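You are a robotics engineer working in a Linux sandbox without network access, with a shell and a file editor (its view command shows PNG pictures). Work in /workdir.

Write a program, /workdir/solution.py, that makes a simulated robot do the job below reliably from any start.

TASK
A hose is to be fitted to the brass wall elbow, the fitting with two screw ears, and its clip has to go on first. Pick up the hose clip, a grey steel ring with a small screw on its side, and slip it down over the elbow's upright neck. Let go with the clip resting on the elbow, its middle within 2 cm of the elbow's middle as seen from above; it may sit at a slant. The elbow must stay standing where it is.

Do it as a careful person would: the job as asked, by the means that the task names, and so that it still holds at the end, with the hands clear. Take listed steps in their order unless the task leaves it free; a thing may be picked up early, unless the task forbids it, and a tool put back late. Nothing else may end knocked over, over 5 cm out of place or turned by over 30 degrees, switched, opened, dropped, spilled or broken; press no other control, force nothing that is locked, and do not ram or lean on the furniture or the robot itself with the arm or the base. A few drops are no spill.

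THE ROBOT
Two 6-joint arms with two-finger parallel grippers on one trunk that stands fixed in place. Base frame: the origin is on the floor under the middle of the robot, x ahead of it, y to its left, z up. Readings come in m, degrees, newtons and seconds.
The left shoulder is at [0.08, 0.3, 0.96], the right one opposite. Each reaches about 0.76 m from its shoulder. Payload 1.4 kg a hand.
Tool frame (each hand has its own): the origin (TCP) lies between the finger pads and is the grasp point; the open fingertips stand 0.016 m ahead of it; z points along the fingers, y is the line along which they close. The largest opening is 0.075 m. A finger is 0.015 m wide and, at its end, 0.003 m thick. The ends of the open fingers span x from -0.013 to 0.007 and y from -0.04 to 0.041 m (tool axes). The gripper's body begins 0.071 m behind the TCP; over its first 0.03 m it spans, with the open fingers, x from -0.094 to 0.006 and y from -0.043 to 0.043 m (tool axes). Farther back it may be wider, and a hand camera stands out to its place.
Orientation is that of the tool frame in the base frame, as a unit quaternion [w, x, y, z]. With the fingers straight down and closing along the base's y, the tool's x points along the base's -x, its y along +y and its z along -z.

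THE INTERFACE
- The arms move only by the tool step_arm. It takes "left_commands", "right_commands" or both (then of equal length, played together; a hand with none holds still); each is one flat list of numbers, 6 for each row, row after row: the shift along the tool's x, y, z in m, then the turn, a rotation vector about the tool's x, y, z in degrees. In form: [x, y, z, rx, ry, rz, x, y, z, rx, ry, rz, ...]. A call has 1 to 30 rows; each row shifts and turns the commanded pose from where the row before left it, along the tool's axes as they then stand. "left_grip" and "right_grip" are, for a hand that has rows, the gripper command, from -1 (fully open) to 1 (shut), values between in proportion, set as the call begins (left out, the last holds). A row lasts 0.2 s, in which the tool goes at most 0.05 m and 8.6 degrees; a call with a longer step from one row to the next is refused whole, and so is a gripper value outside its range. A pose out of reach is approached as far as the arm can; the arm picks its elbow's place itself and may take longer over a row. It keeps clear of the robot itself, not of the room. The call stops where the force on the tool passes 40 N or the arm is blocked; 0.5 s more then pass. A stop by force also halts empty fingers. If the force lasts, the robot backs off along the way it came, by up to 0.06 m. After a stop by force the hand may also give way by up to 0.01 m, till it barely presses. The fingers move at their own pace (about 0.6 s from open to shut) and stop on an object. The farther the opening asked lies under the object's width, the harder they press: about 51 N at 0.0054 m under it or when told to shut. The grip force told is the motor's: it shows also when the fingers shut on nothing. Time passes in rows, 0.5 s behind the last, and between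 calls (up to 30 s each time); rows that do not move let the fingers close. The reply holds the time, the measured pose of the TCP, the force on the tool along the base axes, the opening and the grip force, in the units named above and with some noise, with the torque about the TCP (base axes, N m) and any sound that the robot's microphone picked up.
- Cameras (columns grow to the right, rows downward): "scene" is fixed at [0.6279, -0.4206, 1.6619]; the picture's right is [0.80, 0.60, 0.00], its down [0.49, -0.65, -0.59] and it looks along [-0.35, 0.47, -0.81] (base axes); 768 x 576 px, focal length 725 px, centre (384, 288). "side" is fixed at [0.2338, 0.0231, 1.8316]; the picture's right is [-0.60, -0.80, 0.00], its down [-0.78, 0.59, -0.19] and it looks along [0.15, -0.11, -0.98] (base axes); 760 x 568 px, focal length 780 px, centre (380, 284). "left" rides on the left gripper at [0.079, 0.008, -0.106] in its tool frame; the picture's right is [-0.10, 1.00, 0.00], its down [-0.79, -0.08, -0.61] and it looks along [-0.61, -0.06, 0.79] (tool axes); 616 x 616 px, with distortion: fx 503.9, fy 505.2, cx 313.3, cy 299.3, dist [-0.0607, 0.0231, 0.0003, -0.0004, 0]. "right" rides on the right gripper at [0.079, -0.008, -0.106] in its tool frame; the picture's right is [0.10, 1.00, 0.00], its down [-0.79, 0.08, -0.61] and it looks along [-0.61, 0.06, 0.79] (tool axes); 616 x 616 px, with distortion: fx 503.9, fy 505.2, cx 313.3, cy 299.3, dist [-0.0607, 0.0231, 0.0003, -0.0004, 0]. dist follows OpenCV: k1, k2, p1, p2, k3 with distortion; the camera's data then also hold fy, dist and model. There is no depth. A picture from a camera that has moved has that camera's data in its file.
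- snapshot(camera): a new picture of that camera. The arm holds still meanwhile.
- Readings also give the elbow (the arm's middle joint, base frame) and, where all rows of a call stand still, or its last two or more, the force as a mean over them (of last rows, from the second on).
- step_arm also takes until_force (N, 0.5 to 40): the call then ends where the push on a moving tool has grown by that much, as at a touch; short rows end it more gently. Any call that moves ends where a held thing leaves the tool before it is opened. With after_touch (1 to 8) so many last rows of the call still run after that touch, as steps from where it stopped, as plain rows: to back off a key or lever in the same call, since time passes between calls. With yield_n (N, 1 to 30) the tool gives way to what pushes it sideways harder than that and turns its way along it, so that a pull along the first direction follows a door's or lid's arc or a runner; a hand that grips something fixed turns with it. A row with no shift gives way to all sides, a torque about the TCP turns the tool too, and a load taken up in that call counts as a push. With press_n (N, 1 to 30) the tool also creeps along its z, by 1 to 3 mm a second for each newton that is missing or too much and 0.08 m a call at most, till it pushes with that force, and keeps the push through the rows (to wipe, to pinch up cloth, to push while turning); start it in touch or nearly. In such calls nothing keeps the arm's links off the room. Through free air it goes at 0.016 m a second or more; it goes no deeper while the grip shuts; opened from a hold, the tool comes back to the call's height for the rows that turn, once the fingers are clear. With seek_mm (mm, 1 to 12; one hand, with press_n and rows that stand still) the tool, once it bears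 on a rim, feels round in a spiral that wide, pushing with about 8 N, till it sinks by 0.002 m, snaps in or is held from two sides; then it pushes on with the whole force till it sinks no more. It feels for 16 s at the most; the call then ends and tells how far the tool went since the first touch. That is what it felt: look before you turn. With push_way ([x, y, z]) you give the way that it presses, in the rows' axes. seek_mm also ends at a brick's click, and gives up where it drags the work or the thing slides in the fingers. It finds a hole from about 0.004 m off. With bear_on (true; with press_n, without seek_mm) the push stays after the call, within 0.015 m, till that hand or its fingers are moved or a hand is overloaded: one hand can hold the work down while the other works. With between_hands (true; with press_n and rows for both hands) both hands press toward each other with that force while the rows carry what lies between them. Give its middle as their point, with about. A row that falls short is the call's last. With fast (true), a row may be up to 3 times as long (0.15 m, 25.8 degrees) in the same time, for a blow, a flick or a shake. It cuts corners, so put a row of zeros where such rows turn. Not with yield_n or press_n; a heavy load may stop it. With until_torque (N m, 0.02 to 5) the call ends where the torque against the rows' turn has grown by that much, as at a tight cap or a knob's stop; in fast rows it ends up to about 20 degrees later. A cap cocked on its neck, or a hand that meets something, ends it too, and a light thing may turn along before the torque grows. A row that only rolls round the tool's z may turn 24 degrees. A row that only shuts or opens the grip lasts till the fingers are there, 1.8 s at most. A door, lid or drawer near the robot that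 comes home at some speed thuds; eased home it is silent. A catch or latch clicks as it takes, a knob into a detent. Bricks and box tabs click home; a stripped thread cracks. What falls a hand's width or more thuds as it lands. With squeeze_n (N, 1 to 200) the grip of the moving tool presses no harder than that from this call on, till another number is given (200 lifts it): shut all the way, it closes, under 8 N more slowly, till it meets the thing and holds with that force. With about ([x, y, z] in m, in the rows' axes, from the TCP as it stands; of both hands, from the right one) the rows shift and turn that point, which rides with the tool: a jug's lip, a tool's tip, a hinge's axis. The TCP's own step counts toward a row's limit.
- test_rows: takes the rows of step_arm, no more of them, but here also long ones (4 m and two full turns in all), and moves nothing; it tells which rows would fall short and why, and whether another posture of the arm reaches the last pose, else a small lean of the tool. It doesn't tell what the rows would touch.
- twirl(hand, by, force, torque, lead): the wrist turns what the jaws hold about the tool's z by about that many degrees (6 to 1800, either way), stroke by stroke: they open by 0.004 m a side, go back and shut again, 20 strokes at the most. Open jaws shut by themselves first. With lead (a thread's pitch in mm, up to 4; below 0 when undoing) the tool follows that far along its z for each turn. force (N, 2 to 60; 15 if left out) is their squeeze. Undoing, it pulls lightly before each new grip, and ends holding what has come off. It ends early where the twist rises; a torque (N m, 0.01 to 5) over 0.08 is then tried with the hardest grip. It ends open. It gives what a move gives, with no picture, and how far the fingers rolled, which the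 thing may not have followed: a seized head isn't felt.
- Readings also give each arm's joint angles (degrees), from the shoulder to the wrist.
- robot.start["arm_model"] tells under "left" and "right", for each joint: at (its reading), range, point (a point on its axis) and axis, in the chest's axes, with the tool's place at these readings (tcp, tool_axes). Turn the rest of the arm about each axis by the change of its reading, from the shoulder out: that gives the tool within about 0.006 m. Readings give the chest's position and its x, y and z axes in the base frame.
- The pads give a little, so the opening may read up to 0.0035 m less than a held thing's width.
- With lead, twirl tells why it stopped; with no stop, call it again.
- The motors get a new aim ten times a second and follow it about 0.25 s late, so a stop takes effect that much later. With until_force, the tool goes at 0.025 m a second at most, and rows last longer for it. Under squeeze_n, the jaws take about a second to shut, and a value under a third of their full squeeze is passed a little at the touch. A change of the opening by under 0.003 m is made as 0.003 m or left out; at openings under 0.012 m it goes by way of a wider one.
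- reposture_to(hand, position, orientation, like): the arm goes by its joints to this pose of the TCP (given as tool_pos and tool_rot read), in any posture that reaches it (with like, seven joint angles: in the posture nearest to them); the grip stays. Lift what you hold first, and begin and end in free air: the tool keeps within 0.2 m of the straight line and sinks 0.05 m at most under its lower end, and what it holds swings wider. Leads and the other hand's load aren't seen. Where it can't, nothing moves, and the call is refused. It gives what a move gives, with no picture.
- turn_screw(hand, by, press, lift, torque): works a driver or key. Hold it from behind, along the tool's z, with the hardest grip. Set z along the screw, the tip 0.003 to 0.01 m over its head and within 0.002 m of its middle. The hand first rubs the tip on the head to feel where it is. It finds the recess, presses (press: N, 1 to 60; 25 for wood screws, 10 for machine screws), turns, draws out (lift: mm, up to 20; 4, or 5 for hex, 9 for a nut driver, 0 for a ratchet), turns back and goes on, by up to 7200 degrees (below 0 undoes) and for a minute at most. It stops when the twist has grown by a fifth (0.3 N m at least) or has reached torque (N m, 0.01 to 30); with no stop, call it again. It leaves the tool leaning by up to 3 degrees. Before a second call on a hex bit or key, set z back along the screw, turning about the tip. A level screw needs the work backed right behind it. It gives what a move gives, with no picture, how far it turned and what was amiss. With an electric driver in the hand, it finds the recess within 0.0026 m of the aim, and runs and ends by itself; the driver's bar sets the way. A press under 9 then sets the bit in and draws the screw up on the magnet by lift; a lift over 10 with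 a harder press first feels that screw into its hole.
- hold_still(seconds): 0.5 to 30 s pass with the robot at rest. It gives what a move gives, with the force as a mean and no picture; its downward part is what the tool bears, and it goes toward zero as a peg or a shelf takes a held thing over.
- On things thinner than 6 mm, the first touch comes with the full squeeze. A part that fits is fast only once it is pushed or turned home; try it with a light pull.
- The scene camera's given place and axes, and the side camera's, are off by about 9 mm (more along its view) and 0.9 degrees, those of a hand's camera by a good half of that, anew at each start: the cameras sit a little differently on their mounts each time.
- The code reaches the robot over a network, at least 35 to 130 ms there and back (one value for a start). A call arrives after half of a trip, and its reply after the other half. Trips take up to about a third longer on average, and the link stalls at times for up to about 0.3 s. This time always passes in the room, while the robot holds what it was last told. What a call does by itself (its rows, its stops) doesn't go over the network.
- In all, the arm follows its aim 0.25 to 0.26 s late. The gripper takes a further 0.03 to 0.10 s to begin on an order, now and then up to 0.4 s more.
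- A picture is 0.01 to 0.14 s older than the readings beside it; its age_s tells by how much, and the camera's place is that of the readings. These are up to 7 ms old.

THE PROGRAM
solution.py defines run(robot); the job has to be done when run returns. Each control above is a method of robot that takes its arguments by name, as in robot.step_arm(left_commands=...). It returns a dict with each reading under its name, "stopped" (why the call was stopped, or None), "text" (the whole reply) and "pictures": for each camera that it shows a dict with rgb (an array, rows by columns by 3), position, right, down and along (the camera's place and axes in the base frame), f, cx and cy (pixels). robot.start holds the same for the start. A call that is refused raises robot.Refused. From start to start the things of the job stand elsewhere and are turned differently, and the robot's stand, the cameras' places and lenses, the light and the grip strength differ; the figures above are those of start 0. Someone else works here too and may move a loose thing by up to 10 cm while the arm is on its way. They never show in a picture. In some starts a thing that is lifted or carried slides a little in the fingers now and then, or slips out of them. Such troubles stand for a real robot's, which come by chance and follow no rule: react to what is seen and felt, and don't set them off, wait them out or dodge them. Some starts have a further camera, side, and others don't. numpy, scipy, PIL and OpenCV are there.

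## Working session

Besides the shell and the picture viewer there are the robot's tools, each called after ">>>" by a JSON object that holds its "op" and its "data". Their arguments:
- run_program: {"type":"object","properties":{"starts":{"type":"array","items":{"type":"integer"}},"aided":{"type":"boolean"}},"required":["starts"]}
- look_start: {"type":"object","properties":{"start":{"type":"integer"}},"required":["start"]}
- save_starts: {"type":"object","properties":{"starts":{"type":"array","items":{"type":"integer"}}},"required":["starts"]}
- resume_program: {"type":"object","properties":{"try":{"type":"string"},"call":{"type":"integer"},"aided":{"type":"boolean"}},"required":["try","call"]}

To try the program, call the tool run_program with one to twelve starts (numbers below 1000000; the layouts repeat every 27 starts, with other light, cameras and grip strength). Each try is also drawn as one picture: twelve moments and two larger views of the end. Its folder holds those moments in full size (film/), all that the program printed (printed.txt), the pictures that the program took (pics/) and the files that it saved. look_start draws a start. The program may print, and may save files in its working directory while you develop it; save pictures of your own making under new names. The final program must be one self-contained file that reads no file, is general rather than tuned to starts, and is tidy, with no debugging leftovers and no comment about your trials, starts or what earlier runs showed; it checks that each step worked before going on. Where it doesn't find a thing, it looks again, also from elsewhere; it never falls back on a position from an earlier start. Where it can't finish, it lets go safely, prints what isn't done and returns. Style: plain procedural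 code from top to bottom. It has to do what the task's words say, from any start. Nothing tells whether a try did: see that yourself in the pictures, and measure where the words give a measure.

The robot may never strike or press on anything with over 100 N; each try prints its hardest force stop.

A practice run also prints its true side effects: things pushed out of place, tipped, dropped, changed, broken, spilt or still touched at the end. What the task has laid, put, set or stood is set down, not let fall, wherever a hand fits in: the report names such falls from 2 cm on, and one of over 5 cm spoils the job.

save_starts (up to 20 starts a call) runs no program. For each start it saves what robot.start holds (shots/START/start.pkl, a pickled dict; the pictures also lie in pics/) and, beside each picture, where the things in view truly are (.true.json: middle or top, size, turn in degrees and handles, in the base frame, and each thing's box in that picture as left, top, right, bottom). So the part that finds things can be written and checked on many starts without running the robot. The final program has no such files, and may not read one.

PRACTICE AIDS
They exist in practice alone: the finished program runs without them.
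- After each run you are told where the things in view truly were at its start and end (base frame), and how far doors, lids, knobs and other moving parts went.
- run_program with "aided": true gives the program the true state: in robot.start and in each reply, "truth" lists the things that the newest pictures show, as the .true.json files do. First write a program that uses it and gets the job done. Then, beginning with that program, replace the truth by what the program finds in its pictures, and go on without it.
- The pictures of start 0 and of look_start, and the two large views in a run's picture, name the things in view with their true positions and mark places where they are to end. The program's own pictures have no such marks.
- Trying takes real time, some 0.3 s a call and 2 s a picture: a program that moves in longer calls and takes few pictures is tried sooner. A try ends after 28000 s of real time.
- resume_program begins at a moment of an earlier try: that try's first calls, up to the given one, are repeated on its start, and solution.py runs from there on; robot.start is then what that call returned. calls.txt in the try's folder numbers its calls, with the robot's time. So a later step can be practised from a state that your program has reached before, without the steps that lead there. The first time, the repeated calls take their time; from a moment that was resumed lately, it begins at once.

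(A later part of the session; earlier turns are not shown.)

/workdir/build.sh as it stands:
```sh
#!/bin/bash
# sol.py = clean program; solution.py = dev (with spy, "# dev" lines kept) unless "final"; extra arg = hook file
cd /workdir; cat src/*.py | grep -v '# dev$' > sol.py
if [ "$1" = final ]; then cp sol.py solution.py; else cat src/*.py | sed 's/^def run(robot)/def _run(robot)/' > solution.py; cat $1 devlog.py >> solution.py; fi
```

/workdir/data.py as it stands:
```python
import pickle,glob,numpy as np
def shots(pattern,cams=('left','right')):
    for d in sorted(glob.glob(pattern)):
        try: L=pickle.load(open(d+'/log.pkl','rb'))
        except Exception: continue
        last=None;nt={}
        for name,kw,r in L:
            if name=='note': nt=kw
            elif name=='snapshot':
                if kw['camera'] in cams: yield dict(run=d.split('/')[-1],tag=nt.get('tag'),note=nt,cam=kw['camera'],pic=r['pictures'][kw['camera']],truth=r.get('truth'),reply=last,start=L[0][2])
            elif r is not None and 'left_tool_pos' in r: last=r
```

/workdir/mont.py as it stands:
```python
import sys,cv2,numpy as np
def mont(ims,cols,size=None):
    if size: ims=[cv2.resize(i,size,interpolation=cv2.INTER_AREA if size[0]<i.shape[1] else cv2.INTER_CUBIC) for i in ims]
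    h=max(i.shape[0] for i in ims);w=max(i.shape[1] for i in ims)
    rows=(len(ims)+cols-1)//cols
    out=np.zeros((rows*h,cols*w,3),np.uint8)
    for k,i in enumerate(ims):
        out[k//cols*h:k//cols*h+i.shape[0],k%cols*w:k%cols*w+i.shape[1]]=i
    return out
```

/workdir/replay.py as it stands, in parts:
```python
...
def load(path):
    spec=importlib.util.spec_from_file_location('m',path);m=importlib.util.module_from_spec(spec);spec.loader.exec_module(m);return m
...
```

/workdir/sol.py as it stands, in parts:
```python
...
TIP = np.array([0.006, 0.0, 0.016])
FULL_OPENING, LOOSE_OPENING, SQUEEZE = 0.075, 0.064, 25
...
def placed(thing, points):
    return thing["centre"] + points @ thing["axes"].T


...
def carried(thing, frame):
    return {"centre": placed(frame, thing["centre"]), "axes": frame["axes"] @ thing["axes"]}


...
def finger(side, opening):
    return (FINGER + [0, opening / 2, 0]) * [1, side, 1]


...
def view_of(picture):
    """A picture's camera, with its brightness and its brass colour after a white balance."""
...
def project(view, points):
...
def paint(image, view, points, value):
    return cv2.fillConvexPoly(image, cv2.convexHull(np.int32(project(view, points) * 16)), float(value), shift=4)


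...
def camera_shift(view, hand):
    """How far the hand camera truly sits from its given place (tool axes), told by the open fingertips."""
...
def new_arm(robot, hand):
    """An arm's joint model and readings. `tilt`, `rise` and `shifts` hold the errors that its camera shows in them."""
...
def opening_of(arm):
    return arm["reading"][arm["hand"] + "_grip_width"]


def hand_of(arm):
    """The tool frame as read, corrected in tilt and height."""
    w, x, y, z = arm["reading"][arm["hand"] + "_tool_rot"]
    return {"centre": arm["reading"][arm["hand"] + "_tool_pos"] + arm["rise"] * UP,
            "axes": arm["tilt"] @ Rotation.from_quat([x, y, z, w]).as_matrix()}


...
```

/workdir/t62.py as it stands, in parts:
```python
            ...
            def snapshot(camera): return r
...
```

View /workdir/v/ends031.png

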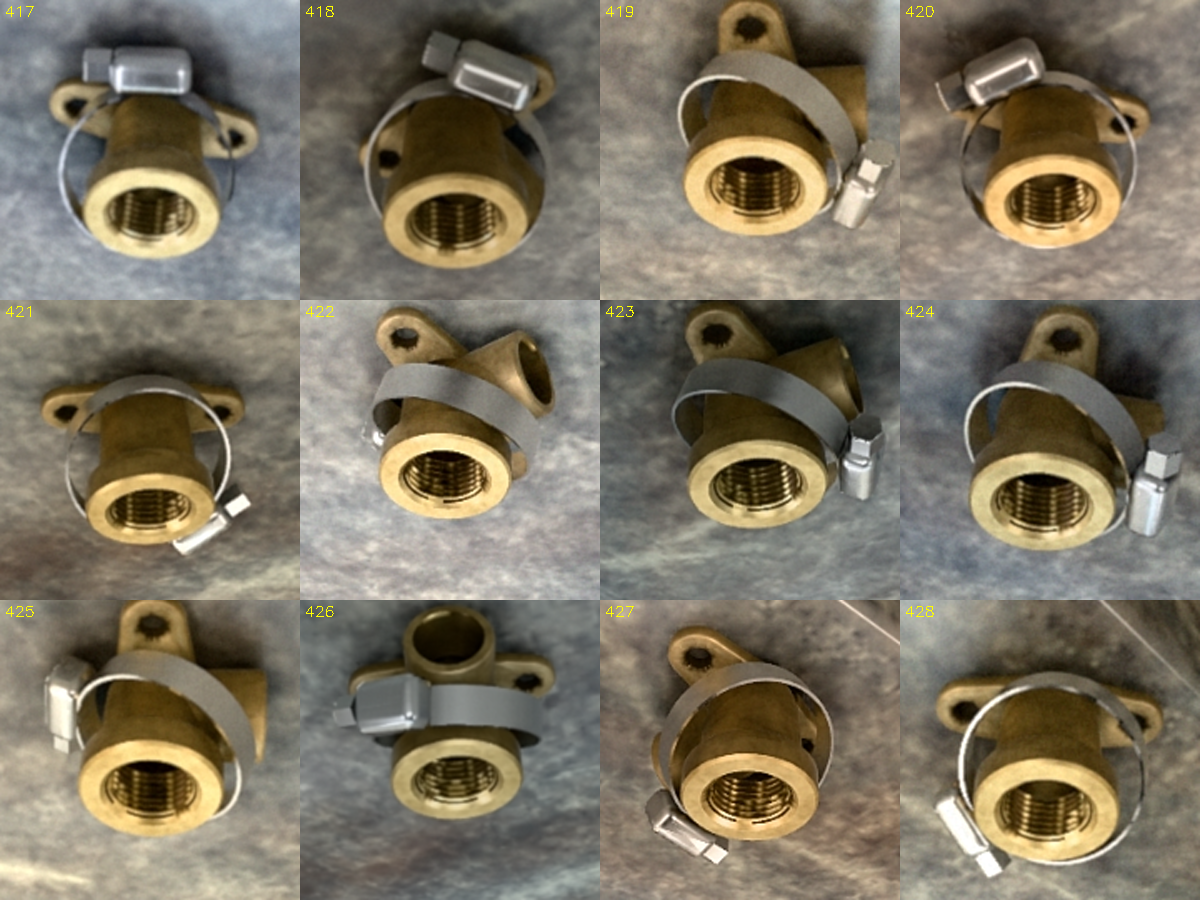

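View /workdir/runs/031_start420/film.png

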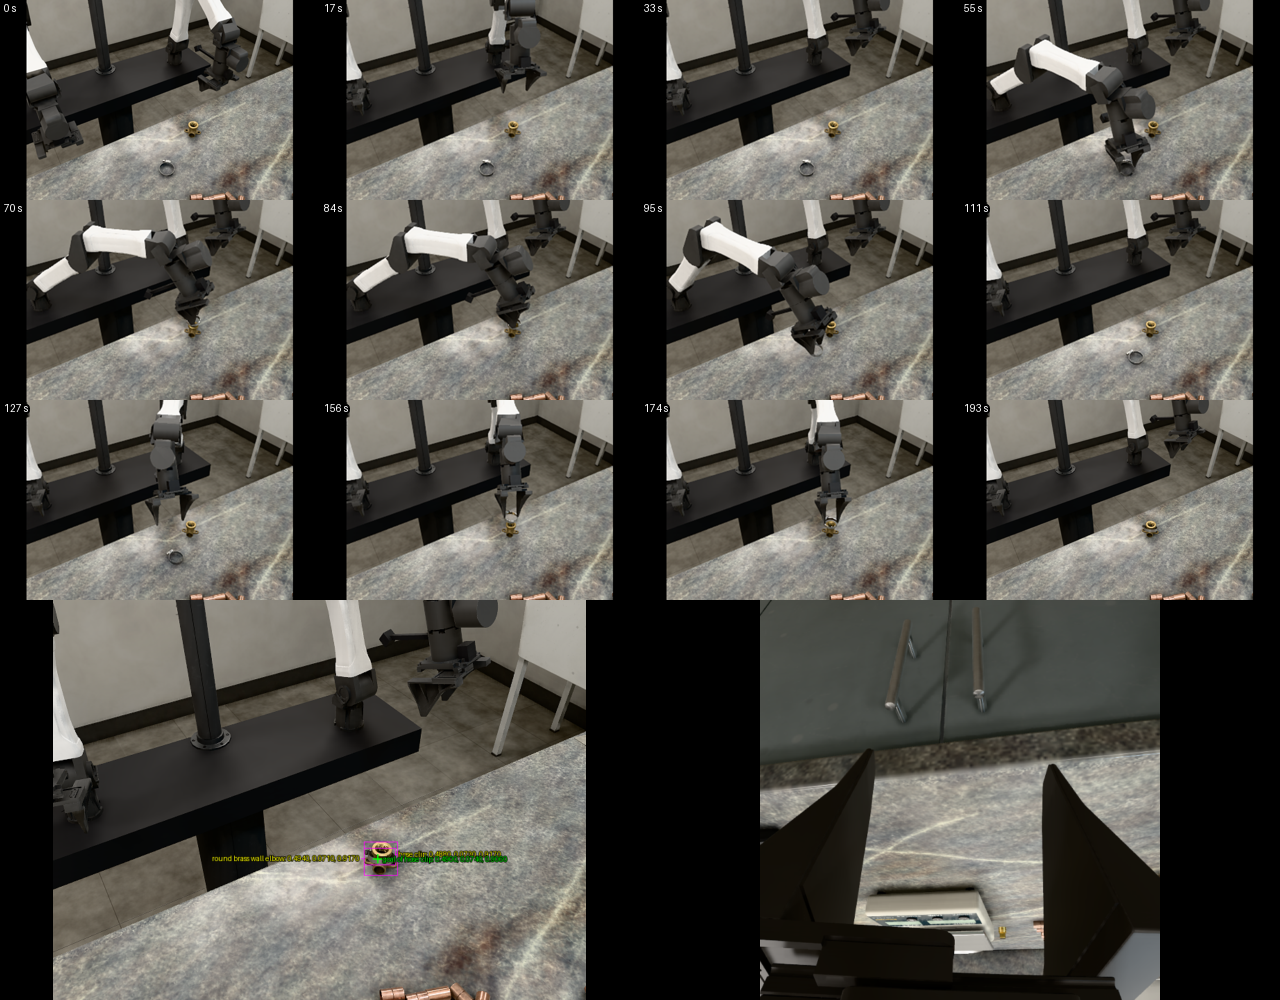

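```bash
cd /workdir && cat > /tmp/m3.py <<'EOF'
import glob, json, numpy as np, cv2, re, sys
sys.path.insert(0, "/workdir")
from mont import mont
d=sys.argv[1]; ims=[]
for n in sys.argv[2].split(","):
    p=glob.glob(f"{d}/pics/{n}_*.png")[0]
    im=cv2.imread(p); j=json.load(open(p[:-3]+"json"))
    print(n, j["position"], j["along"])
    c=im[100:400,170:470].copy()
    cv2.putText(c,n,(4,16),0,0.5,(0,255,255),1); ims.append(c)
cv2.imwrite("v/seq.png",mont(ims,4,(320,320)))
EOF
python3 /tmp/m3.py runs/031_start420 034,037,040,043,046,048,050,052,055,057,059,063; sed -n 26,75p runs/031_start420/calls.txt | paste -sd' '
```

```text
034 [0.4502, -0.0694, 0.9744] [0.922, -0.0399, -0.3853]
037 [0.4196, -0.0829, 1.0347] [0.9193, -0.0373, -0.3917]
040 [0.3914, -0.0277, 1.0334] [0.6809, 0.6721, -0.2909]
043 [0.4032, -0.0162, 1.014] [0.6692, 0.6616, -0.3384]
046 [0.4067, -0.0148, 1.007] [0.6676, 0.6601, -0.3442]
048 [0.4075, -0.0149, 1.0075] [0.6687, 0.6605, -0.3413]
050 [0.4086, -0.0143, 1.0039] [0.6688, 0.6596, -0.3429]
052 [0.4086, -0.0158, 1.0047] [0.6697, 0.6597, -0.3409]
055 [0.4088, -0.016, 1.0026] [0.6707, 0.6602, -0.338]
057 [0.4092, -0.016, 1.001] [0.6724, 0.6617, -0.3317]
059 [0.4099, -0.0155, 0.9973] [0.674, 0.6646, -0.3224]
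063 [0.3993, -0.0249, 1.0139] [0.6662, 0.6579, -0.3512]
26 56.3 s hold_still 27 56.4 s snapshot 28 58.8 s step_arm 29 59.8 s step_arm 30 59.8 s snapshot 31 62.8 s step_arm 32 62.8 s snapshot 33 70.2 s step_arm 34 70.3 s snapshot 35 78.2 s step_arm 36 78.2 s snapshot 37 79.5 s step_arm 38 79.6 s snapshot 39 80.9 s step_arm 40 80.9 s snapshot 41 82.3 s step_arm 42 82.3 s snapshot 43 83.8 s step_arm 44 83.8 s snapshot 45 85.4 s step_arm 46 85.4 s snapshot 47 86.9 s step_arm 48 87.0 s snapshot 49 88.3 s step_arm 50 89.3 s step_arm 51 89.3 s snapshot 52 90.7 s step_arm 53 93.5 s step_arm 54 94.8 s step_arm 55 96.0 s step_arm 56 96.9 s step_arm 57 97.9 s step_arm 58 98.8 s step_arm 59 100.2 s step_arm 60 102.0 s step_arm 61 103.3 s step_arm 62 103.3 s snapshot 63 111.0 s step_arm 64 114.1 s step_arm 65 114.2 s snapshot 66 119.0 s snapshot 67 121.3 s step_arm 68 121.3 s snapshot 69 126.9 s step_arm 70 127.0 s snapshot 71 129.9 s step_arm 72 130.0 s snapshot 73 131.8 s step_arm 74 131.9 s snapshot 75 133.8 s step_arm
```

View /workdir/v/seq.png

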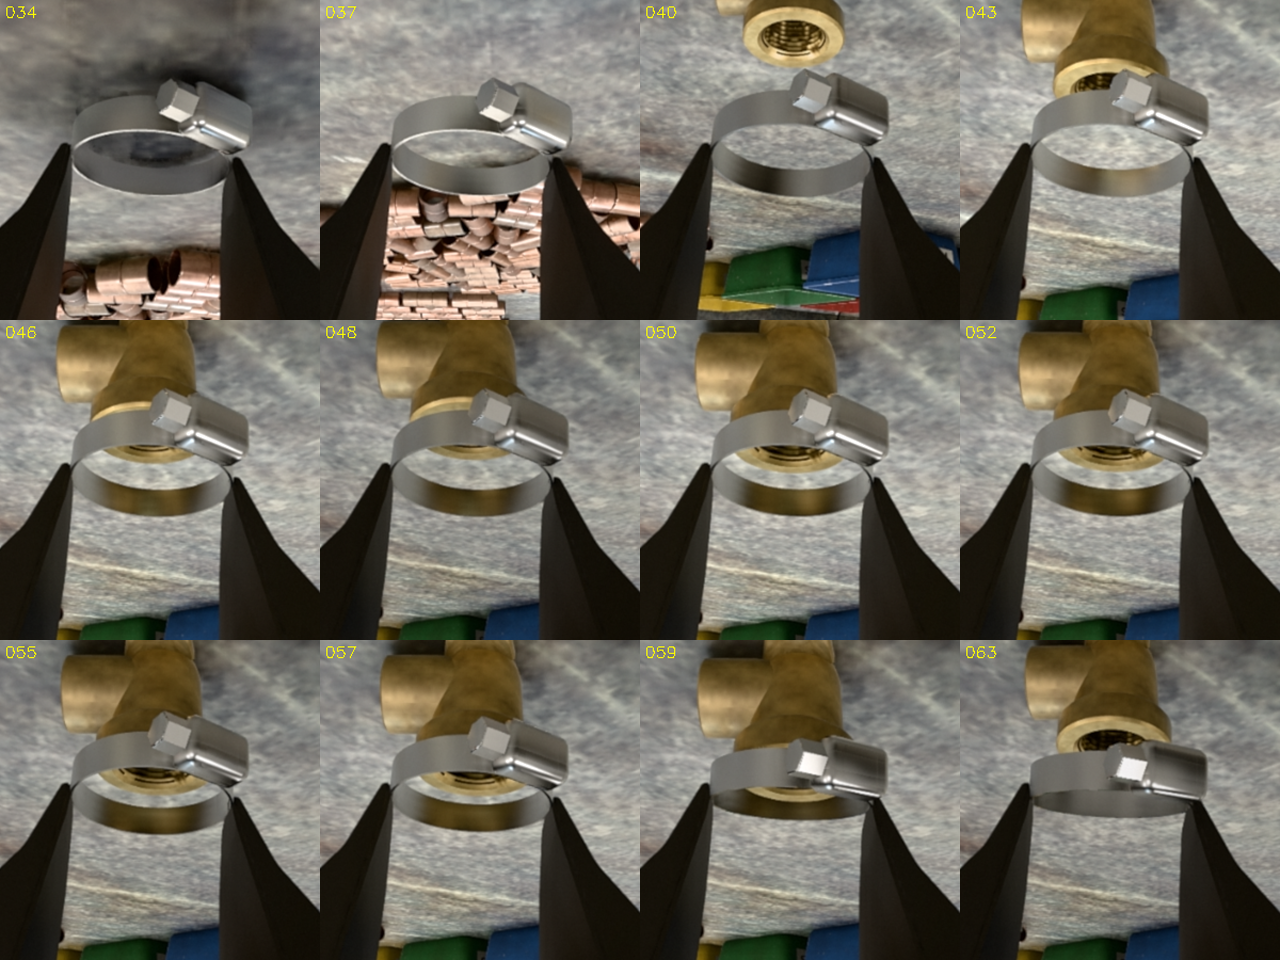

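```bash
cd /workdir && cp solution.py final_v1.py && rm -rf src_v6 && cp -r src src_v6 && ./build.sh && cat devlog.py | head -70; cat show.py | head -40
```

```text
def run(robot):
    import pickle, traceback
    log = [("start", {}, robot.start)]
    class Spy:
        start = robot.start
        Refused = robot.Refused
        def __getattr__(self, name):
            def call(**kw):
                r = getattr(robot, name)(**kw)
                log.append((name, kw, r))
                return r
            return call
    global DEVLOG
    DEVLOG = log
    import builtins
    lines = []
    globals()["print"] = lambda *a: lines.append(f"[{len(log) - 1}] " + " ".join(map(str, a)))
    try:
        _run(Spy())
    finally:
        open("trace.txt", "w").write("\n".join(lines) + "\n")
        builtins.print(" | ".join(l[:60] for l in lines if "]   " not in l)[-500:])
        pickle.dump(log, open("log.pkl", "wb"))
import sys
from dv import *
d=sys.argv[1];L=pickle.load(open(d+'/log.pkl','rb'))
a,b=(int(sys.argv[2]),int(sys.argv[3])) if len(sys.argv)>2 else (0,len(L))
np.set_printoptions(precision=1,suppress=True,linewidth=200)
for i,(n,kw,r) in enumerate(L):
    if not a<=i<b: continue
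    if n=='snapshot':
        T={t['name']:t for t in r.get('truth') or []}
        c=T.get('hose clip');e=T.get('round brass wall elbow')
        print(i,'snap',kw['camera'],c and (np.array(c['centre'])*1e3,c['yaw'],c['tilt']),e and (np.array(e['centre'])*1e3,e['yaw'],e['tilt']))
    elif n!='start':
        h='left' if 'left_commands' in kw else 'right'
        cmd=np.reshape(kw.get(h+'_commands',[0]*6),(-1,6))
        print(i,n[:4],h,len(cmd),cmd.sum(0)*[1e3,1e3,1e3,1,1,1],kw.get(h+'_grip',''),'t',r['clock'],np.array(r[h+'_tool_pos'])*1e3,'F',np.array(r[h+'_wrist_force']),r[h+'_grip_width'],r[h+'_finger_force'],r['stopped'] or '')
```

>>> {"op": "run_program", "data": {"starts": [420,421], "aided": true}}

```text
start 420: the program ran to its end; ended at 138 s after 82 calls; force stops 0; side effects: none; picture: runs/032_start420/film.png
truly, at the start (base frame, m): hose clip middle [0.573, -0.066, 0.906], turned -130.0 degrees; round brass wall elbow middle [0.498, 0.077, 0.917], turned 46.0 degrees; left door of the right cupboard middle [0.429, -0.201, 0.505], turned to 0.0 degrees (shut 0.0, open 108.0); right door of the left cupboard middle [0.429, 0.201, 0.505], turned to 0.0 degrees (shut 0.0, open 108.0); copper coupling middle [0.725, -0.144, 0.909], turned -90.0 degrees; copper coupling middle [0.701, -0.088, 0.909], turned -67.0 degrees
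truly, at the end (base frame, m): hose clip middle [0.493, 0.079, 0.916], turned -90.0 degrees; round brass wall elbow middle [0.499, 0.077, 0.917], turned 45.0 degrees
truly, parts that move: left door of the right cupboard turns from 0 (shut) to 108 (open) degrees: 0 at the start, 0 to 0 on the way, 0 at the end; right door of the left cupboard turns from 0 (shut) to 108 (open) degrees: 0 at the start, 0 to 0 on the way, 0 at the end
[10] Reaching for the clip with the right hand. | [29] The clip is not in the fingers. | [35] Reaching for the clip with the right hand. | [81] The clip rests round the neck, 2 mm off its middle. | [82] Done.

start 421: the program ran to its end; ended at 132 s after 104 calls; force stops 0; side effects: none; picture: runs/032_start421/film.png
truly, at the start (base frame, m): hose clip middle [0.567, -0.044, 0.906], turned 75.0 degrees; round brass wall elbow middle [0.623, 0.172, 0.917], turned 69.0 degrees; right door of the left cupboard middle [0.429, 0.251, 0.505], turned to 0.0 degrees (shut 0.0, open 108.0); short copper tube middle [0.516, -0.645, 0.912], turned -92.0 degrees; short copper tube middle [0.488, -0.68, 0.912], turned -88.0 degrees; tube tray middle [0.53, -0.66, 0.911], turned -90.0 degrees; left door of the right cupboard middle [0.429, -0.151, 0.505], turned to 0.0 degrees (shut 0.0, open 108.0); long copper tube middle [0.544, -0.666, 0.912], turned -89.0 degrees; scale power key middle [0.735, -0.38, 0.947], slid to -0.0 (shut 0.0, open 0.002); long copper tube middle [0.572, -0.66, 0.912], turned -90.0 degrees
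truly, at the end (base frame, m): hose clip middle [0.624, 0.175, 0.919], turned 101.0 degrees; round brass wall elbow middle [0.622, 0.173, 0.917], turned 68.0 degrees; short copper tube middle [0.516, -0.645, 0.912], turned -92.0 degrees; short copper tube middle [0.488, -0.68, 0.912], turned -88.0 degrees; tube tray middle [0.53, -0.66, 0.911], turned -90.0 degrees; long copper tube middle [0.544, -0.666, 0.912], turned -89.0 degrees; long copper tube middle [0.572, -0.66, 0.912], turned -90.0 degrees
truly, parts that move: right door of the left cupboard turns from 0 (shut) to 108 (open) degrees: 0 at the start, 0 to 0 on the way, 0 at the end; left door of the right cupboard turns from 0 (shut) to 108 (open) degrees: 0 at the start, 0 to 0 on the way, 0 at the end; scale power key slides from 0 (shut) to 2 (open) mm: -0 at the start, -0 to -0 on the way, -0 at the end; tare key slides from 0 (shut) to 2 (open) mm: -0 at the start, -0 to -0 on the way, -0 at the end
[10] Reaching for the clip with the left hand. | [51] The clip is not where it was, or the way to it is block | [54] Reaching for the clip with the left hand. | [102] The clip rests round the neck, 1 mm off its middle. | [104] Done.
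```

```bash
cd /workdir && sed -n 1,60p runs/032_start421/trace.txt | cut -c1-140 && python3 show.py runs/032_start421 20 44 | cut -c1-190; cat > solution.py <<'EOF'
def run(robot):
    r = robot.snapshot(camera="right")
    for t in r.get("truth") or []:
        if "clip" in t["name"] or "elbow" in t["name"]:
            print(t["name"], t["centre"], t.get("yaw"), t.get("tilt"))
    print([k for k in robot.start])
EOF
```

```text
[10] Reaching for the clip with the left hand.
[10]   at [ 0.566 -0.043] 40 -23
[12]   fingertips 69.9 mm over the counter, 16.2 mm off the way, score 0.67
[14]   fingertips 43.0 mm over the counter, 8.1 mm off the way, score 0.63
[17]   fingertips 31.1 mm over the counter, 1.7 mm off the way, score 0.70
[19]   fingertips 17.9 mm over the counter, 1.0 mm off the way, score 0.68
[21]   fingertips 6.7 mm over the counter, 1.9 mm off the way, score 0.64
[23]   fingertips 4.6 mm over the counter, 1.0 mm off the way, score 0.61
[25]   fingertips 4.6 mm over the counter, 0.9 mm off the way, score 0.59
[27]   fingertips 4.4 mm over the counter, 1.0 mm off the way, score 0.57
[29]   fingertips 4.2 mm over the counter, 1.0 mm off the way, score 0.56
[31]   fingertips 4.4 mm over the counter, 0.7 mm off the way, score 0.60
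[33]   fingertips 4.5 mm over the counter, 0.5 mm off the way, score 0.60
[35]   fingertips 4.5 mm over the counter, 0.5 mm off the way, score 0.60
[37]   fingertips 4.4 mm over the counter, 0.5 mm off the way, score 0.59
[39]   fingertips 4.4 mm over the counter, 0.4 mm off the way, score 0.60
[41]   fingertips 4.3 mm over the counter, 0.5 mm off the way, score 0.58
[43]   fingertips 4.1 mm over the counter, 0.7 mm off the way, score 0.56
[45]   fingertips 4.4 mm over the counter, 0.4 mm off the way, score 0.61
[47]   fingertips 4.3 mm over the counter, 0.6 mm off the way, score 0.60
[49]   fingertips 4.2 mm over the counter, 0.6 mm off the way, score 0.59
[51]   fingertips 4.2 mm over the counter, 0.6 mm off the way, score 0.58
[51] The clip is not where it was, or the way to it is blocked.
[54] Reaching for the clip with the left hand.
[54]   at [ 0.573 -0.048] 40 -18
[56]   fingertips 84.6 mm over the counter, 21.3 mm off the way, score 0.70
[58]   fingertips 50.1 mm over the counter, 10.7 mm off the way, score 0.69
[60]   fingertips 37.4 mm over the counter, 4.5 mm off the way, score 0.70
[63]   fingertips 27.6 mm over the counter, 3.6 mm off the way, score 0.69
[65]   fingertips 15.9 mm over the counter, 1.3 mm off the way, score 0.67
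[67]   fingertips 11.2 mm over the counter, 1.7 mm off the way, score 0.66
[69]   fingertips 2.5 mm over the counter, 1.2 mm off the way, score 0.63
[74]   held 0.6 [-0.  -0.1  0.1] 0
[76]   held 0.59 [ 0.1 -0.1  0. ] 0
[78]   held 0.6 [ 0. -0.  0.] 0
[78]   gap 27.1 off 2.5 -1.1 slant 0.7 pushed 0.0 score 0.60
[80]   held 0.53 [ 0. -0.  0.] 0
[80]   gap 14.6 off 1.5 -1.6 slant 0.4 pushed 0.0 score 0.59
[82]   held 0.55 [ 0.1 -0.  -0. ] 0
[82]   gap 7.5 off 1.2 -1.1 slant 0.3 pushed 0.0 score 0.55
[84]   held 0.57 [ 0. -0. -0.] 0
[84]   gap 4.7 off -0.1 -0.5 slant 0.5 pushed 0.0 score 0.55
[86]   held 0.56 [ 0.  -0.1  0. ] 0
[86]   gap 1.8 off -0.6 -0.4 slant 0.8 pushed 0.0 score 0.47
[88]   held 0.56 [-0.1 -0.1  0.1] 1
[88]   gap -0.7 off -2.7 0.3 slant 0.4 pushed 0.0 score 0.49
[90]   held 0.58 [-0.1 -0.2  0.2] 1
[90]   gap -1.0 off -2.7 0.5 slant 0.9 pushed 0.0 score 0.51
[92]   held 0.56 [-0.1 -0.2  0.2] 1
[92]   gap -3.2 off 2.7 0.7 slant 0.1 pushed 0.0 score 0.47
[94]   held 0.55 [-0.1 -0.2  0.3] 1
[94]   gap -4.0 off 1.3 0.6 slant 0.7 pushed 4.2 score 0.48
[96]   held 0.6 [-0.1 -0.   0.4] 1
[96]   gap -11.9 off 0.2 0.7 slant 1.2 pushed 0.0 score 0.49
[102] The clip rests round the neck, 1 mm off its middle.
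[102]   score 0.65
[104] Done.
20 step left 3 [ 3.5 -1.1  4.1 -0.  -0.2 -0. ]  t 39.6 [566.4 -41.8 920.3] F [ 6.  -4.   2.2] 0.064 0.1 
21 snap left (array([567., -44., 906.]), 75.0, 0) (array([623., 172., 917.]), 69.0, 0)
22 step left 2 [-3.5  0.5 -1.5  0.8 -2.3  1.1]  t 40.9 [568.8 -43.3 918.3] F [ 8.7 -6.4  2. ] 0.064 0.0 
23 snap left (array([567., -44., 906.]), 75.0, 0) (array([623., 172., 917.]), 69.0, 0)
24 step left 2 [ 2.7  0.1  1.6 -0.   0.  -0. ]  t 42.2 [568.7 -43.3 918.1] F [ 7.1 -4.7  2.3] 0.064 0.0 
25 snap left (array([567., -44., 906.]), 75.0, 0) (array([623., 172., 917.]), 69.0, 0)
26 step left 2 [ 2.7  0.1  1.6 -0.   0.  -0. ]  t 43.5 [568.7 -43.1 918.3] F [12.  -8.9  3.4] 0.064 0.0 
27 snap left (array([567., -44., 906.]), 75.0, 0) (array([623., 172., 917.]), 69.0, 0)
28 step left 2 [ 2.7  0.1  1.5 -0.   0.  -0. ]  t 44.8 [568.3 -43.3 917.6] F [ 7.3 -5.6  2.4] 0.064 0.1 
29 snap left (array([567., -44., 906.]), 75.0, 0) (array([623., 172., 917.]), 69.0, 0)
30 step left 2 [ 9.8 -0.5  8.6 -0.5  3.  -0.5]  t 46.1 [567.9 -43.6 916.6] F [-11.9   6.9  -1.8] 0.064 0.1 
31 snap left (array([567., -44., 906.]), 75.0, 0) (array([623., 172., 917.]), 69.0, 0)
32 step left 2 [-4.4  0.3 -4.8 -0.1 -1.1  0. ]  t 47.4 [568.  -43.3 917.6] F [ 1.7 -1.2  2.3] 0.064 0.1 
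33 snap left (array([567., -44., 906.]), 75.0, 0) (array([623., 172., 917.]), 69.0, 0)
34 step left 2 [ 2.4 -0.2  1.8  0.  -0.   0. ]  t 48.8 [567.4 -44.4 917.5] F [10.5 -7.2  4.5] 0.064 0.1 
35 snap left (array([567., -44., 906.]), 75.0, 0) (array([623., 172., 917.]), 69.0, 0)
36 step left 2 [ 2.3 -0.2  1.9  0.  -0.   0. ]  t 50.1 [568.1 -43.1 917. ] F [ 4.9 -3.1  4. ] 0.064 0.1 
37 snap left (array([567., -44., 906.]), 75.0, 0) (array([623., 172., 917.]), 69.0, 0)
38 step left 2 [ 2.3 -0.1  1.7  0.  -0.   0. ]  t 51.4 [568.1 -43.2 917.1] F [ 7.8 -5.   5.9] 0.064 0.1 
39 snap left (array([567., -44., 906.]), 75.0, 0) (array([623., 172., 917.]), 69.0, 0)
40 step left 2 [ 2.3 -0.1  1.8  0.  -0.   0. ]  t 52.7 [568.4 -42.6 916.6] F [ 6.4 -3.6  7.3] 0.064 0.0 
41 snap left (array([567., -44., 906.]), 75.0, 0) (array([623., 172., 917.]), 69.0, 0)
42 step left 2 [ 2.3 -0.1  1.7  0.  -0.   0. ]  t 54.0 [568.1 -42.8 916.8] F [ 8.8 -5.3  6.2] 0.064 0.0 
43 snap left (array([567., -44., 906.]), 75.0, 0) (array([623., 172., 917.]), 69.0, 0)
```

>>> {"op": "resume_program", "data": {"try": "031_start420", "call": 48, "aided": true}}

```text
start 420: the program ran to its end; ended at 87 s after 1 calls; force stops 0; side effects: hose clip is still touched; picture: runs/033_start420/film.png
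truly, at the start (base frame, m): hose clip middle [0.573, -0.066, 0.906], turned -130.0 degrees; round brass wall elbow middle [0.498, 0.077, 0.917], turned 46.0 degrees; left door of the right cupboard middle [0.429, -0.201, 0.505], turned to 0.0 degrees (shut 0.0, open 108.0); right door of the left cupboard middle [0.429, 0.201, 0.505], turned to 0.0 degrees (shut 0.0, open 108.0); copper coupling middle [0.725, -0.144, 0.909], turned -90.0 degrees; copper coupling middle [0.701, -0.088, 0.909], turned -67.0 degrees
truly, at the end (base frame, m): hose clip middle [0.494, 0.081, 0.937], turned -79.0 degrees; round brass wall elbow middle [0.498, 0.077, 0.917], turned 46.0 degrees; copper coupling middle [0.689, -0.053, 0.909], turned -113.0 degrees; copper slip coupling middle [0.718, -0.003, 0.909], turned -110.0 degrees; copper coupling middle [0.71, -0.03, 0.909], turned -109.0 degrees; copper coupling middle [0.735, 0.021, 0.909], turned -176.0 degrees; copper coupling middle [0.707, -0.059, 0.909], turned -111.0 degrees; copper slip coupling middle [0.738, -0.024, 0.909], turned 164.0 degrees; copper coupling middle [0.701, -0.088, 0.909], turned -67.0 degrees; copper coupling middle [0.757, 0.035, 0.909], turned -52.0 degrees; copper coupling middle [0.735, -0.043, 0.909], turned 167.0 degrees; copper coupling middle [0.725, -0.066, 0.909], turned -112.0 degrees; copper coupling middle [0.757, -0.006, 0.909], turned -49.0 degrees; copper coupling middle [0.77, 0.006, 0.909], turned -48.0 degrees; copper coupling middle [0.779, 0.046, 0.909], turned -153.0 degrees; copper coupling middle [0.724, -0.097, 0.909], turned -90.0 degrees
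truly, parts that move: left door of the right cupboard turns from 0 (shut) to 108 (open) degrees: 0 at the start, 0 to 0 on the way, 0 at the end; right door of the left cupboard turns from 0 (shut) to 108 (open) degrees: 0 at the start, 0 to 0 on the way, 0 at the end
hose clip [0.494, 0.081, 0.937] -79.0 9
round brass wall elbow [0.498, 0.077, 0.917] 46.0 0
['stopped', 'text', 'clock', 'left_tool_pos', 'left_tool_rot', 'left_wrist_force', 'left_torque', 'left_grip_width', 'left_finger_force', 'left_joint angles', 'left_elbow', 'right_tool_pos', 'right_tool_rot', 'right_wrist_force', 'right_torque', 'right_grip_width', 'right_finger_force', 'right_joint angles', 'right_elbow', 'chest position', 'chest axes', 'taken', 'truth', 'pictures', 'arm_model']
```

>>> {"op": "resume_program", "data": {"try": "031_start420", "call": 51, "aided": true}}

```text
start 420: the program ran to its end; ended at 89 s after 1 calls; force stops 0; side effects: hose clip is still touched; picture: runs/034_start420/film.png
truly, at the start (base frame, m): hose clip middle [0.573, -0.066, 0.906], turned -130.0 degrees; round brass wall elbow middle [0.498, 0.077, 0.917], turned 46.0 degrees; left door of the right cupboard middle [0.429, -0.201, 0.505], turned to 0.0 degrees (shut 0.0, open 108.0); right door of the left cupboard middle [0.429, 0.201, 0.505], turned to 0.0 degrees (shut 0.0, open 108.0); copper coupling middle [0.725, -0.144, 0.909], turned -90.0 degrees; copper coupling middle [0.701, -0.088, 0.909], turned -67.0 degrees
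truly, at the end (base frame, m): hose clip middle [0.482, 0.071, 0.949], turned -78.0 degrees; round brass wall elbow middle [0.493, 0.071, 0.917], turned 47.0 degrees; copper coupling middle [0.689, -0.053, 0.909], turned -113.0 degrees; copper slip coupling middle [0.718, -0.003, 0.909], turned -110.0 degrees; copper coupling middle [0.71, -0.03, 0.909], turned -109.0 degrees; copper coupling middle [0.735, 0.021, 0.909], turned -176.0 degrees; copper coupling middle [0.707, -0.059, 0.909], turned -111.0 degrees; copper coupling middle [0.701, -0.088, 0.909], turned -67.0 degrees; copper slip coupling middle [0.738, -0.024, 0.909], turned 164.0 degrees; copper coupling middle [0.735, -0.043, 0.909], turned 167.0 degrees; copper coupling middle [0.757, 0.035, 0.909], turned -52.0 degrees; copper coupling middle [0.725, -0.066, 0.909], turned -112.0 degrees; copper coupling middle [0.757, -0.006, 0.909], turned -49.0 degrees; copper coupling middle [0.724, -0.097, 0.909], turned -90.0 degrees; copper coupling middle [0.77, 0.006, 0.909], turned -48.0 degrees; copper coupling middle [0.741, -0.072, 0.909], turned -114.0 degrees
truly, parts that move: left door of the right cupboard turns from 0 (shut) to 108 (open) degrees: 0 at the start, 0 to 0 on the way, 0 at the end; right door of the left cupboard turns from 0 (shut) to 108 (open) degrees: 0 at the start, 0 to 0 on the way, 0 at the end
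hose clip [0.482, 0.071, 0.949] -78.0 13
round brass wall elbow [0.493, 0.071, 0.917] 47.0 0
['stopped', 'text', 'clock', 'left_tool_pos', 'left_tool_rot', 'left_wrist_force', 'left_torque', 'left_grip_width', 'left_finger_force', 'left_joint angles', 'left_elbow', 'right_tool_pos', 'right_tool_rot', 'right_wrist_force', 'right_torque', 'right_grip_width', 'right_finger_force', 'right_joint angles', 'right_elbow', 'chest position', 'chest axes', 'taken', 'truth', 'pictures', 'arm_model']
```

```bash
cd /workdir && python3 show.py runs/032_start421 44 74 | grep -v snap | cut -c1-170; cat > /tmp/m4.py <<'EOF'
import pickle, sys, cv2, numpy as np
sys.path.insert(0, "/workdir")
from mont import mont
L=pickle.load(open(sys.argv[1]+"/log.pkl","rb")); ims=[]
for i in map(int,sys.argv[2].split(",")):
    r=L[i][2]; p=list(r["pictures"].values())[0]
    c=np.ascontiguousarray(p["rgb"][130:390,150:490,::-1])
    c=np.uint8(255*(c/255.)**0.7)
    cv2.putText(c,str(i),(4,16),0,0.5,(0,255,255),1); ims.append(c)
cv2.imwrite("v/seq.png",mont(ims,2,(612,468)))
EOF
python3 /tmp/m4.py runs/032_start421 23,51,67,69
```

```text
44 step left 2 [ 9.4 -0.8  8.8 -0.1  3.2 -0. ]  t 55.5 [567.5 -43.9 916. ] F [-9.4  6.1  3.6] 0.064 0.1 
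46 step left 2 [-1.9  0.1 -2.1 -0.1 -0.8  0. ]  t 56.8 [567.7 -43.8 916.2] F [ 1.6 -1.7  7.4] 0.064 0.0 
48 step left 2 [ 0.6  0.  -0.1 -0.  -0.2  0. ]  t 58.5 [567.8 -43.5 916.3] F [ 7.2 -5.1  9.3] 0.064 0.1 
50 step left 2 [ 2.3 -0.   1.6  0.  -0.   0. ]  t 59.9 [567.4 -43.9 915.8] F [ 1.4 -1.2  7.9] 0.064 0.1 
52 step left 7 [-19.7  -0.  -58.6   0.    0.7  -0. ]  t 62.2 [543.2 -25.9 926.7] F [ 1.8 -0.4 -1.5] 0.064 0.0 
53 step left 6 [-17.5   0.3 -50.9  -0.   -0.6   0. ]  t 64.0 [528.9 -15.3 978. ] F [-1.9  1.8 -4.4] 0.064 0.0 
54 step left 3 [0. 0. 0. 0. 0. 0.] -1.0 t 65.7 [529.3 -14.9 977.3] F [-0.4  0.3 -0.3] 0.075 0.0 
55 step left 3 [ 16.7  -6.  -27.8  -2.9  -3.8  -3.4]  t 67.0 [501.2  -1.9 997.2] F [ 4.5 -3.4  2.7] 0.075 0.0 
57 step left 3 [ 6.3 -2.6 44.3 -0.   0.6  0. ]  t 72.4 [516.6 -14.4 963.3] F [-2.6  2.4 -1. ] 0.075 0.0 
59 step left 7 [-10.9   3.4  31.2   0.1   0.7   0.2]  t 74.8 [545.5 -31.  952.6] F [-0.7 -0.1 -0.3] 0.075 0.1 
61 step left 3 [0. 0. 0. 0. 0. 0.] -0.7066666666666668 t 76.5 [545.5 -30.9 952.5] F [-0.7  0.3  1.4] 0.064 0.1 
62 step left 4 [-1.   1.6 12.2  0.  -0.1 -0. ]  t 77.8 [552.3 -33.5 942.8] F [-9.4  5.6 -2.3] 0.064 0.1 
64 step left 4 [ 0.5  0.3 14.   0.  -0.5 -0. ]  t 79.5 [558.8 -36.9 931.4] F [-10.6   8.2  -1.8] 0.064 0.1 
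66 step left 3 [ 9.  -2.4  7.3 -0.   0.8 -0. ]  t 81.0 [560.6 -38.1 925.4] F [-9.   6.4 -1.6] 0.064 0.0 
68 step left 2 [-5.9 -0.8 -7.5 -0.  -1.4 -0.1]  t 82.2 [558.9 -37.8 918.8] F [ 5.5 -4.8  1.1] 0.064 0.0 
70 step left 3 [0. 0. 0. 0. 0. 0.] 1.0 t 84.9 [559.  -38.1 918.5] F [ 5.7 -3.7  0.7] 0.0391 25.2 
71 hold right 1 [0. 0. 0. 0. 0. 0.]  t 86.2 [ 274.8 -346.2 1011.3] F [ 1.2  1.1 -0.2] 0.075 0.1 
73 step left 7 [-33.8   2.7 -54.7  -0.   -0.1  -0. ]  t 88.6 [549.2 -31.4 973.9] F [-0.3  0.5 -3.1] 0.0391 25.3 
```

View /workdir/v/seq.png

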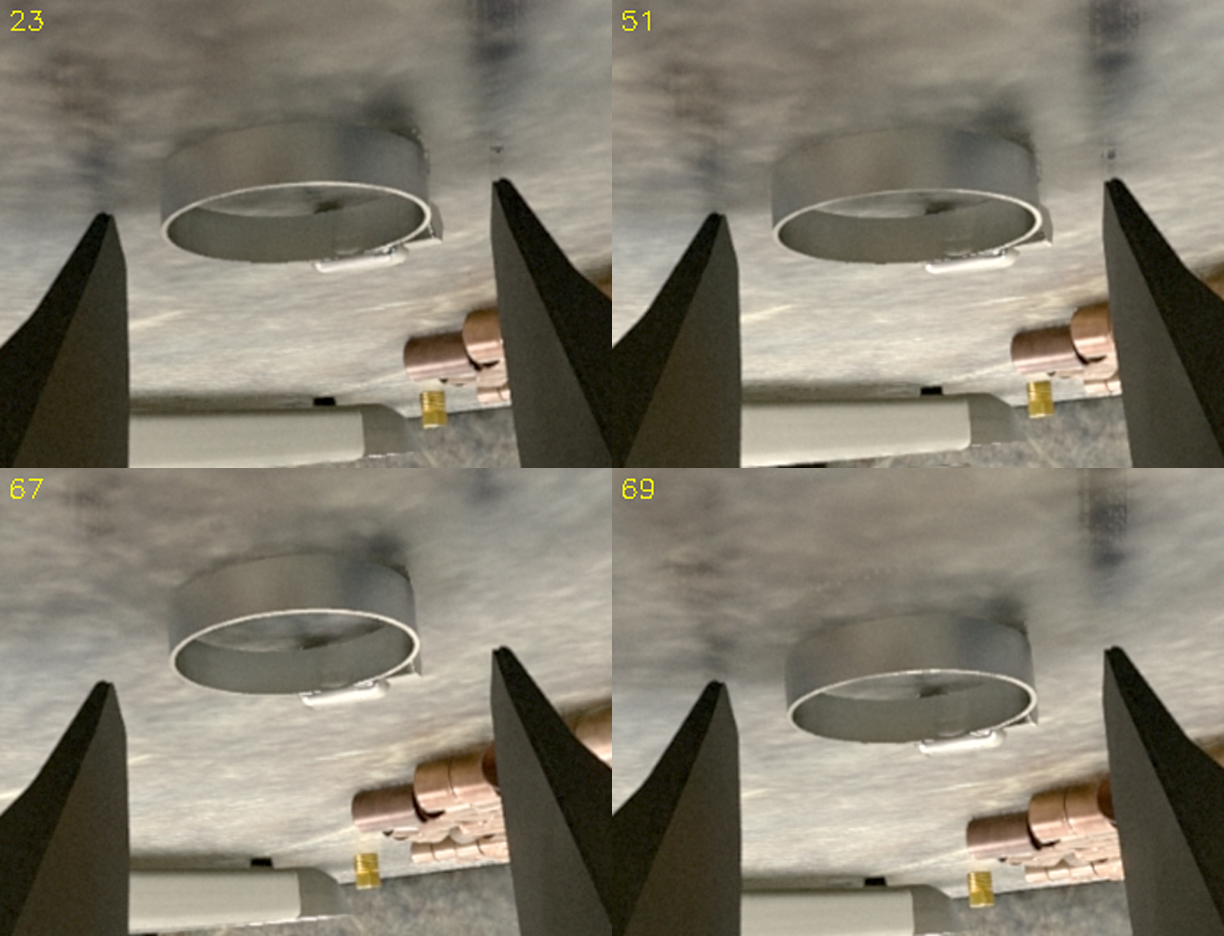

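```bash
cd /workdir && cat dv.py | head -40; cat > t100.py <<'EOF'
import pickle, sys, glob, numpy as np
import sol
from sol import *
np.set_printoptions(precision=1,suppress=True,linewidth=200)
class R: pass
for d in sorted(glob.glob(sys.argv[1])):
    try: L=pickle.load(open(d+"/log.pkl","rb"))
    except Exception: continue
    r=R(); r.start=L[0][2]
    arms={h:new_arm(r,h) for h in ("left","right")}
    out={"left":[], "right":[]}
    for i,(n,kw,res) in enumerate(L):
        if n=="step_arm":
            arms["left" if "left_commands" in kw else "right"]["reading"]=res
        if n=="snapshot" and kw["camera"] in arms:
            a=arms[kw["camera"]]
            if opening_of(a)<0.074: continue
            view=view_of(res["pictures"][a["hand"]]); hand=hand_of(a); cam=carried(a["camera"],hand)
            view.update(eye=cam["centre"],axes=cam["axes"].T)
            s=camera_shift(view,hand)
            out[a["hand"]].append((i,None if s is None else s*1e3))
    for h in out:
        if out[h]: print(d,h,"  ".join(f"{i}:{s}" for i,s in out[h]))
EOF
python3 t100.py "runs/032_*"
```

```text
from sol import *
from data import *
from mont import mont
def truth(things):
    T={t['name']:t for t in things or []};out={}
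    if 'hose clip' in T:
        c=T['hose clip'];out['clip']=np.array(c['centre'])+0.0035*level(c['yaw']+90)+[0,0,.0043];out['screw']=c['yaw']-90;out['tilt']=c['tilt']
    if 'round brass wall elbow' in T:
        e=T['round brass wall elbow'];out['elbow']=np.array(e['centre'])+0.0046*level(e['yaw']+90);out['elbow'][2]=.9335;out['outlet']=e['yaw']-90
    return out
def crop(pic,view,things,r=110,k=3,txt='',c=None,flip=True):
    im=pic['rgb'][:,:,::-1].copy()
    if c is None: c=np.round(project(view,things[0][1]['centre']-[0,0,.008]))
    c=np.clip(c,0,np.array(im.shape[1::-1])-1)
    im=cv2.resize(cv2.getRectSubPix(im,(2*r+1,2*r+1),tuple(map(float,c))),None,fx=k,fy=k,interpolation=cv2.INTER_CUBIC)
    for (sh,t),col in zip(things,[(0,255,0),(255,0,255),(0,200,255),(255,255,0)]):
        if 'centre' not in t: continue
        see=lambda p:project(view,placed(t,p))
        for p in see(sh(see)[:,:3]):
            q=((p-c+r+.5)*k-.5)*16;cv2.circle(im,(int(q[0]),int(q[1])),9,col,-1,cv2.LINE_AA,4)
    if flip: im=im[::-1,::-1].copy()
    cv2.putText(im,txt,(5,18),0,.5,(0,255,255),1,cv2.LINE_AA)
    return im
runs/032_start420 left 7:[4.3 5.2 3.3]  10:[4.4 5.  4. ]  81:[4.3 5.2 3.3]
runs/032_start420 right 13:None  15:[-1.8  1.7  3. ]  17:[-1.7  1.7  3. ]  35:[-1.5  1.8  2.4]  37:None  39:[-1.6  1.9  2.4]
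runs/032_start421 left 7:None  10:None  12:None  14:None  56:[ 5.3 -0.9 -8.1]  58:None  60:None  102:[ 5.2 -0.9 -8.2]
```

```bash
cd /workdir && cat > t101.py <<'EOF'
import pickle, sys, glob, numpy as np, cv2
from sol import *
from mont import mont
np.set_printoptions(precision=2,suppress=True,linewidth=200)
class R: pass
d=sys.argv[1]; L=pickle.load(open(d+"/log.pkl","rb"))
r=R(); r.start=L[0][2]
arms={h:new_arm(r,h) for h in ("left","right")}; ims=[]
for i in map(int,sys.argv[2].split(",")):
    h=L[i][1].get("camera",sys.argv[3]); a=arms[h]
    view=view_of(L[i][2]["pictures"][h]); hand=hand_of(a); cam=carried(a["camera"],hand)
    view.update(eye=cam["centre"],axes=cam["axes"].T)
    light=np.clip(view["grey"],45,95); q=[]
    for side in (-1,1):
        tip=placed(hand,TIP+[0,side*(FULL_OPENING/2+0.0015),0]); x,y=np.int32(project(view,tip))
        pattern=paint(np.ones_like(light),view,placed(hand,finger(side,FULL_OPENING)),0)[y-12:y+36,x-24:x+24]
        m=cv2.matchTemplate(light[y-72:y+96,x-84:x+84],pattern,cv2.TM_CCOEFF_NORMED)
        _,quality,_,where=cv2.minMaxLoc(m); q.append((round(quality,2),where))
    print(i,q)
    c=np.uint8(np.clip(view["grey"],0,255))[150:390,100:540]
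    c=cv2.cvtColor(c,cv2.COLOR_GRAY2BGR); cv2.putText(c,str(i),(4,16),0,0.5,(0,255,255),1); ims.append(c)
cv2.imwrite("v/seq.png",mont(ims,3))
EOF
python3 t101.py runs/032_start421 0,7,10,12,14,56,58,60,102 left
```

```text
0 [(0.98, (73, 61)), (0.94, (57, 62))]
7 [(0.64, (101, 23)), (0.96, (56, 61))]
10 [(0.97, (73, 60)), (0.63, (69, 12))]
12 [(0.97, (73, 61)), (0.62, (83, 10))]
14 [(0.97, (73, 61)), (0.66, (56, 45))]
56 [(0.97, (73, 60)), (0.86, (56, 62))]
58 [(0.97, (73, 61)), (0.59, (86, 19))]
60 [(0.97, (73, 61)), (0.61, (0, 67))]
102 [(0.95, (73, 60)), (0.94, (56, 61))]
```

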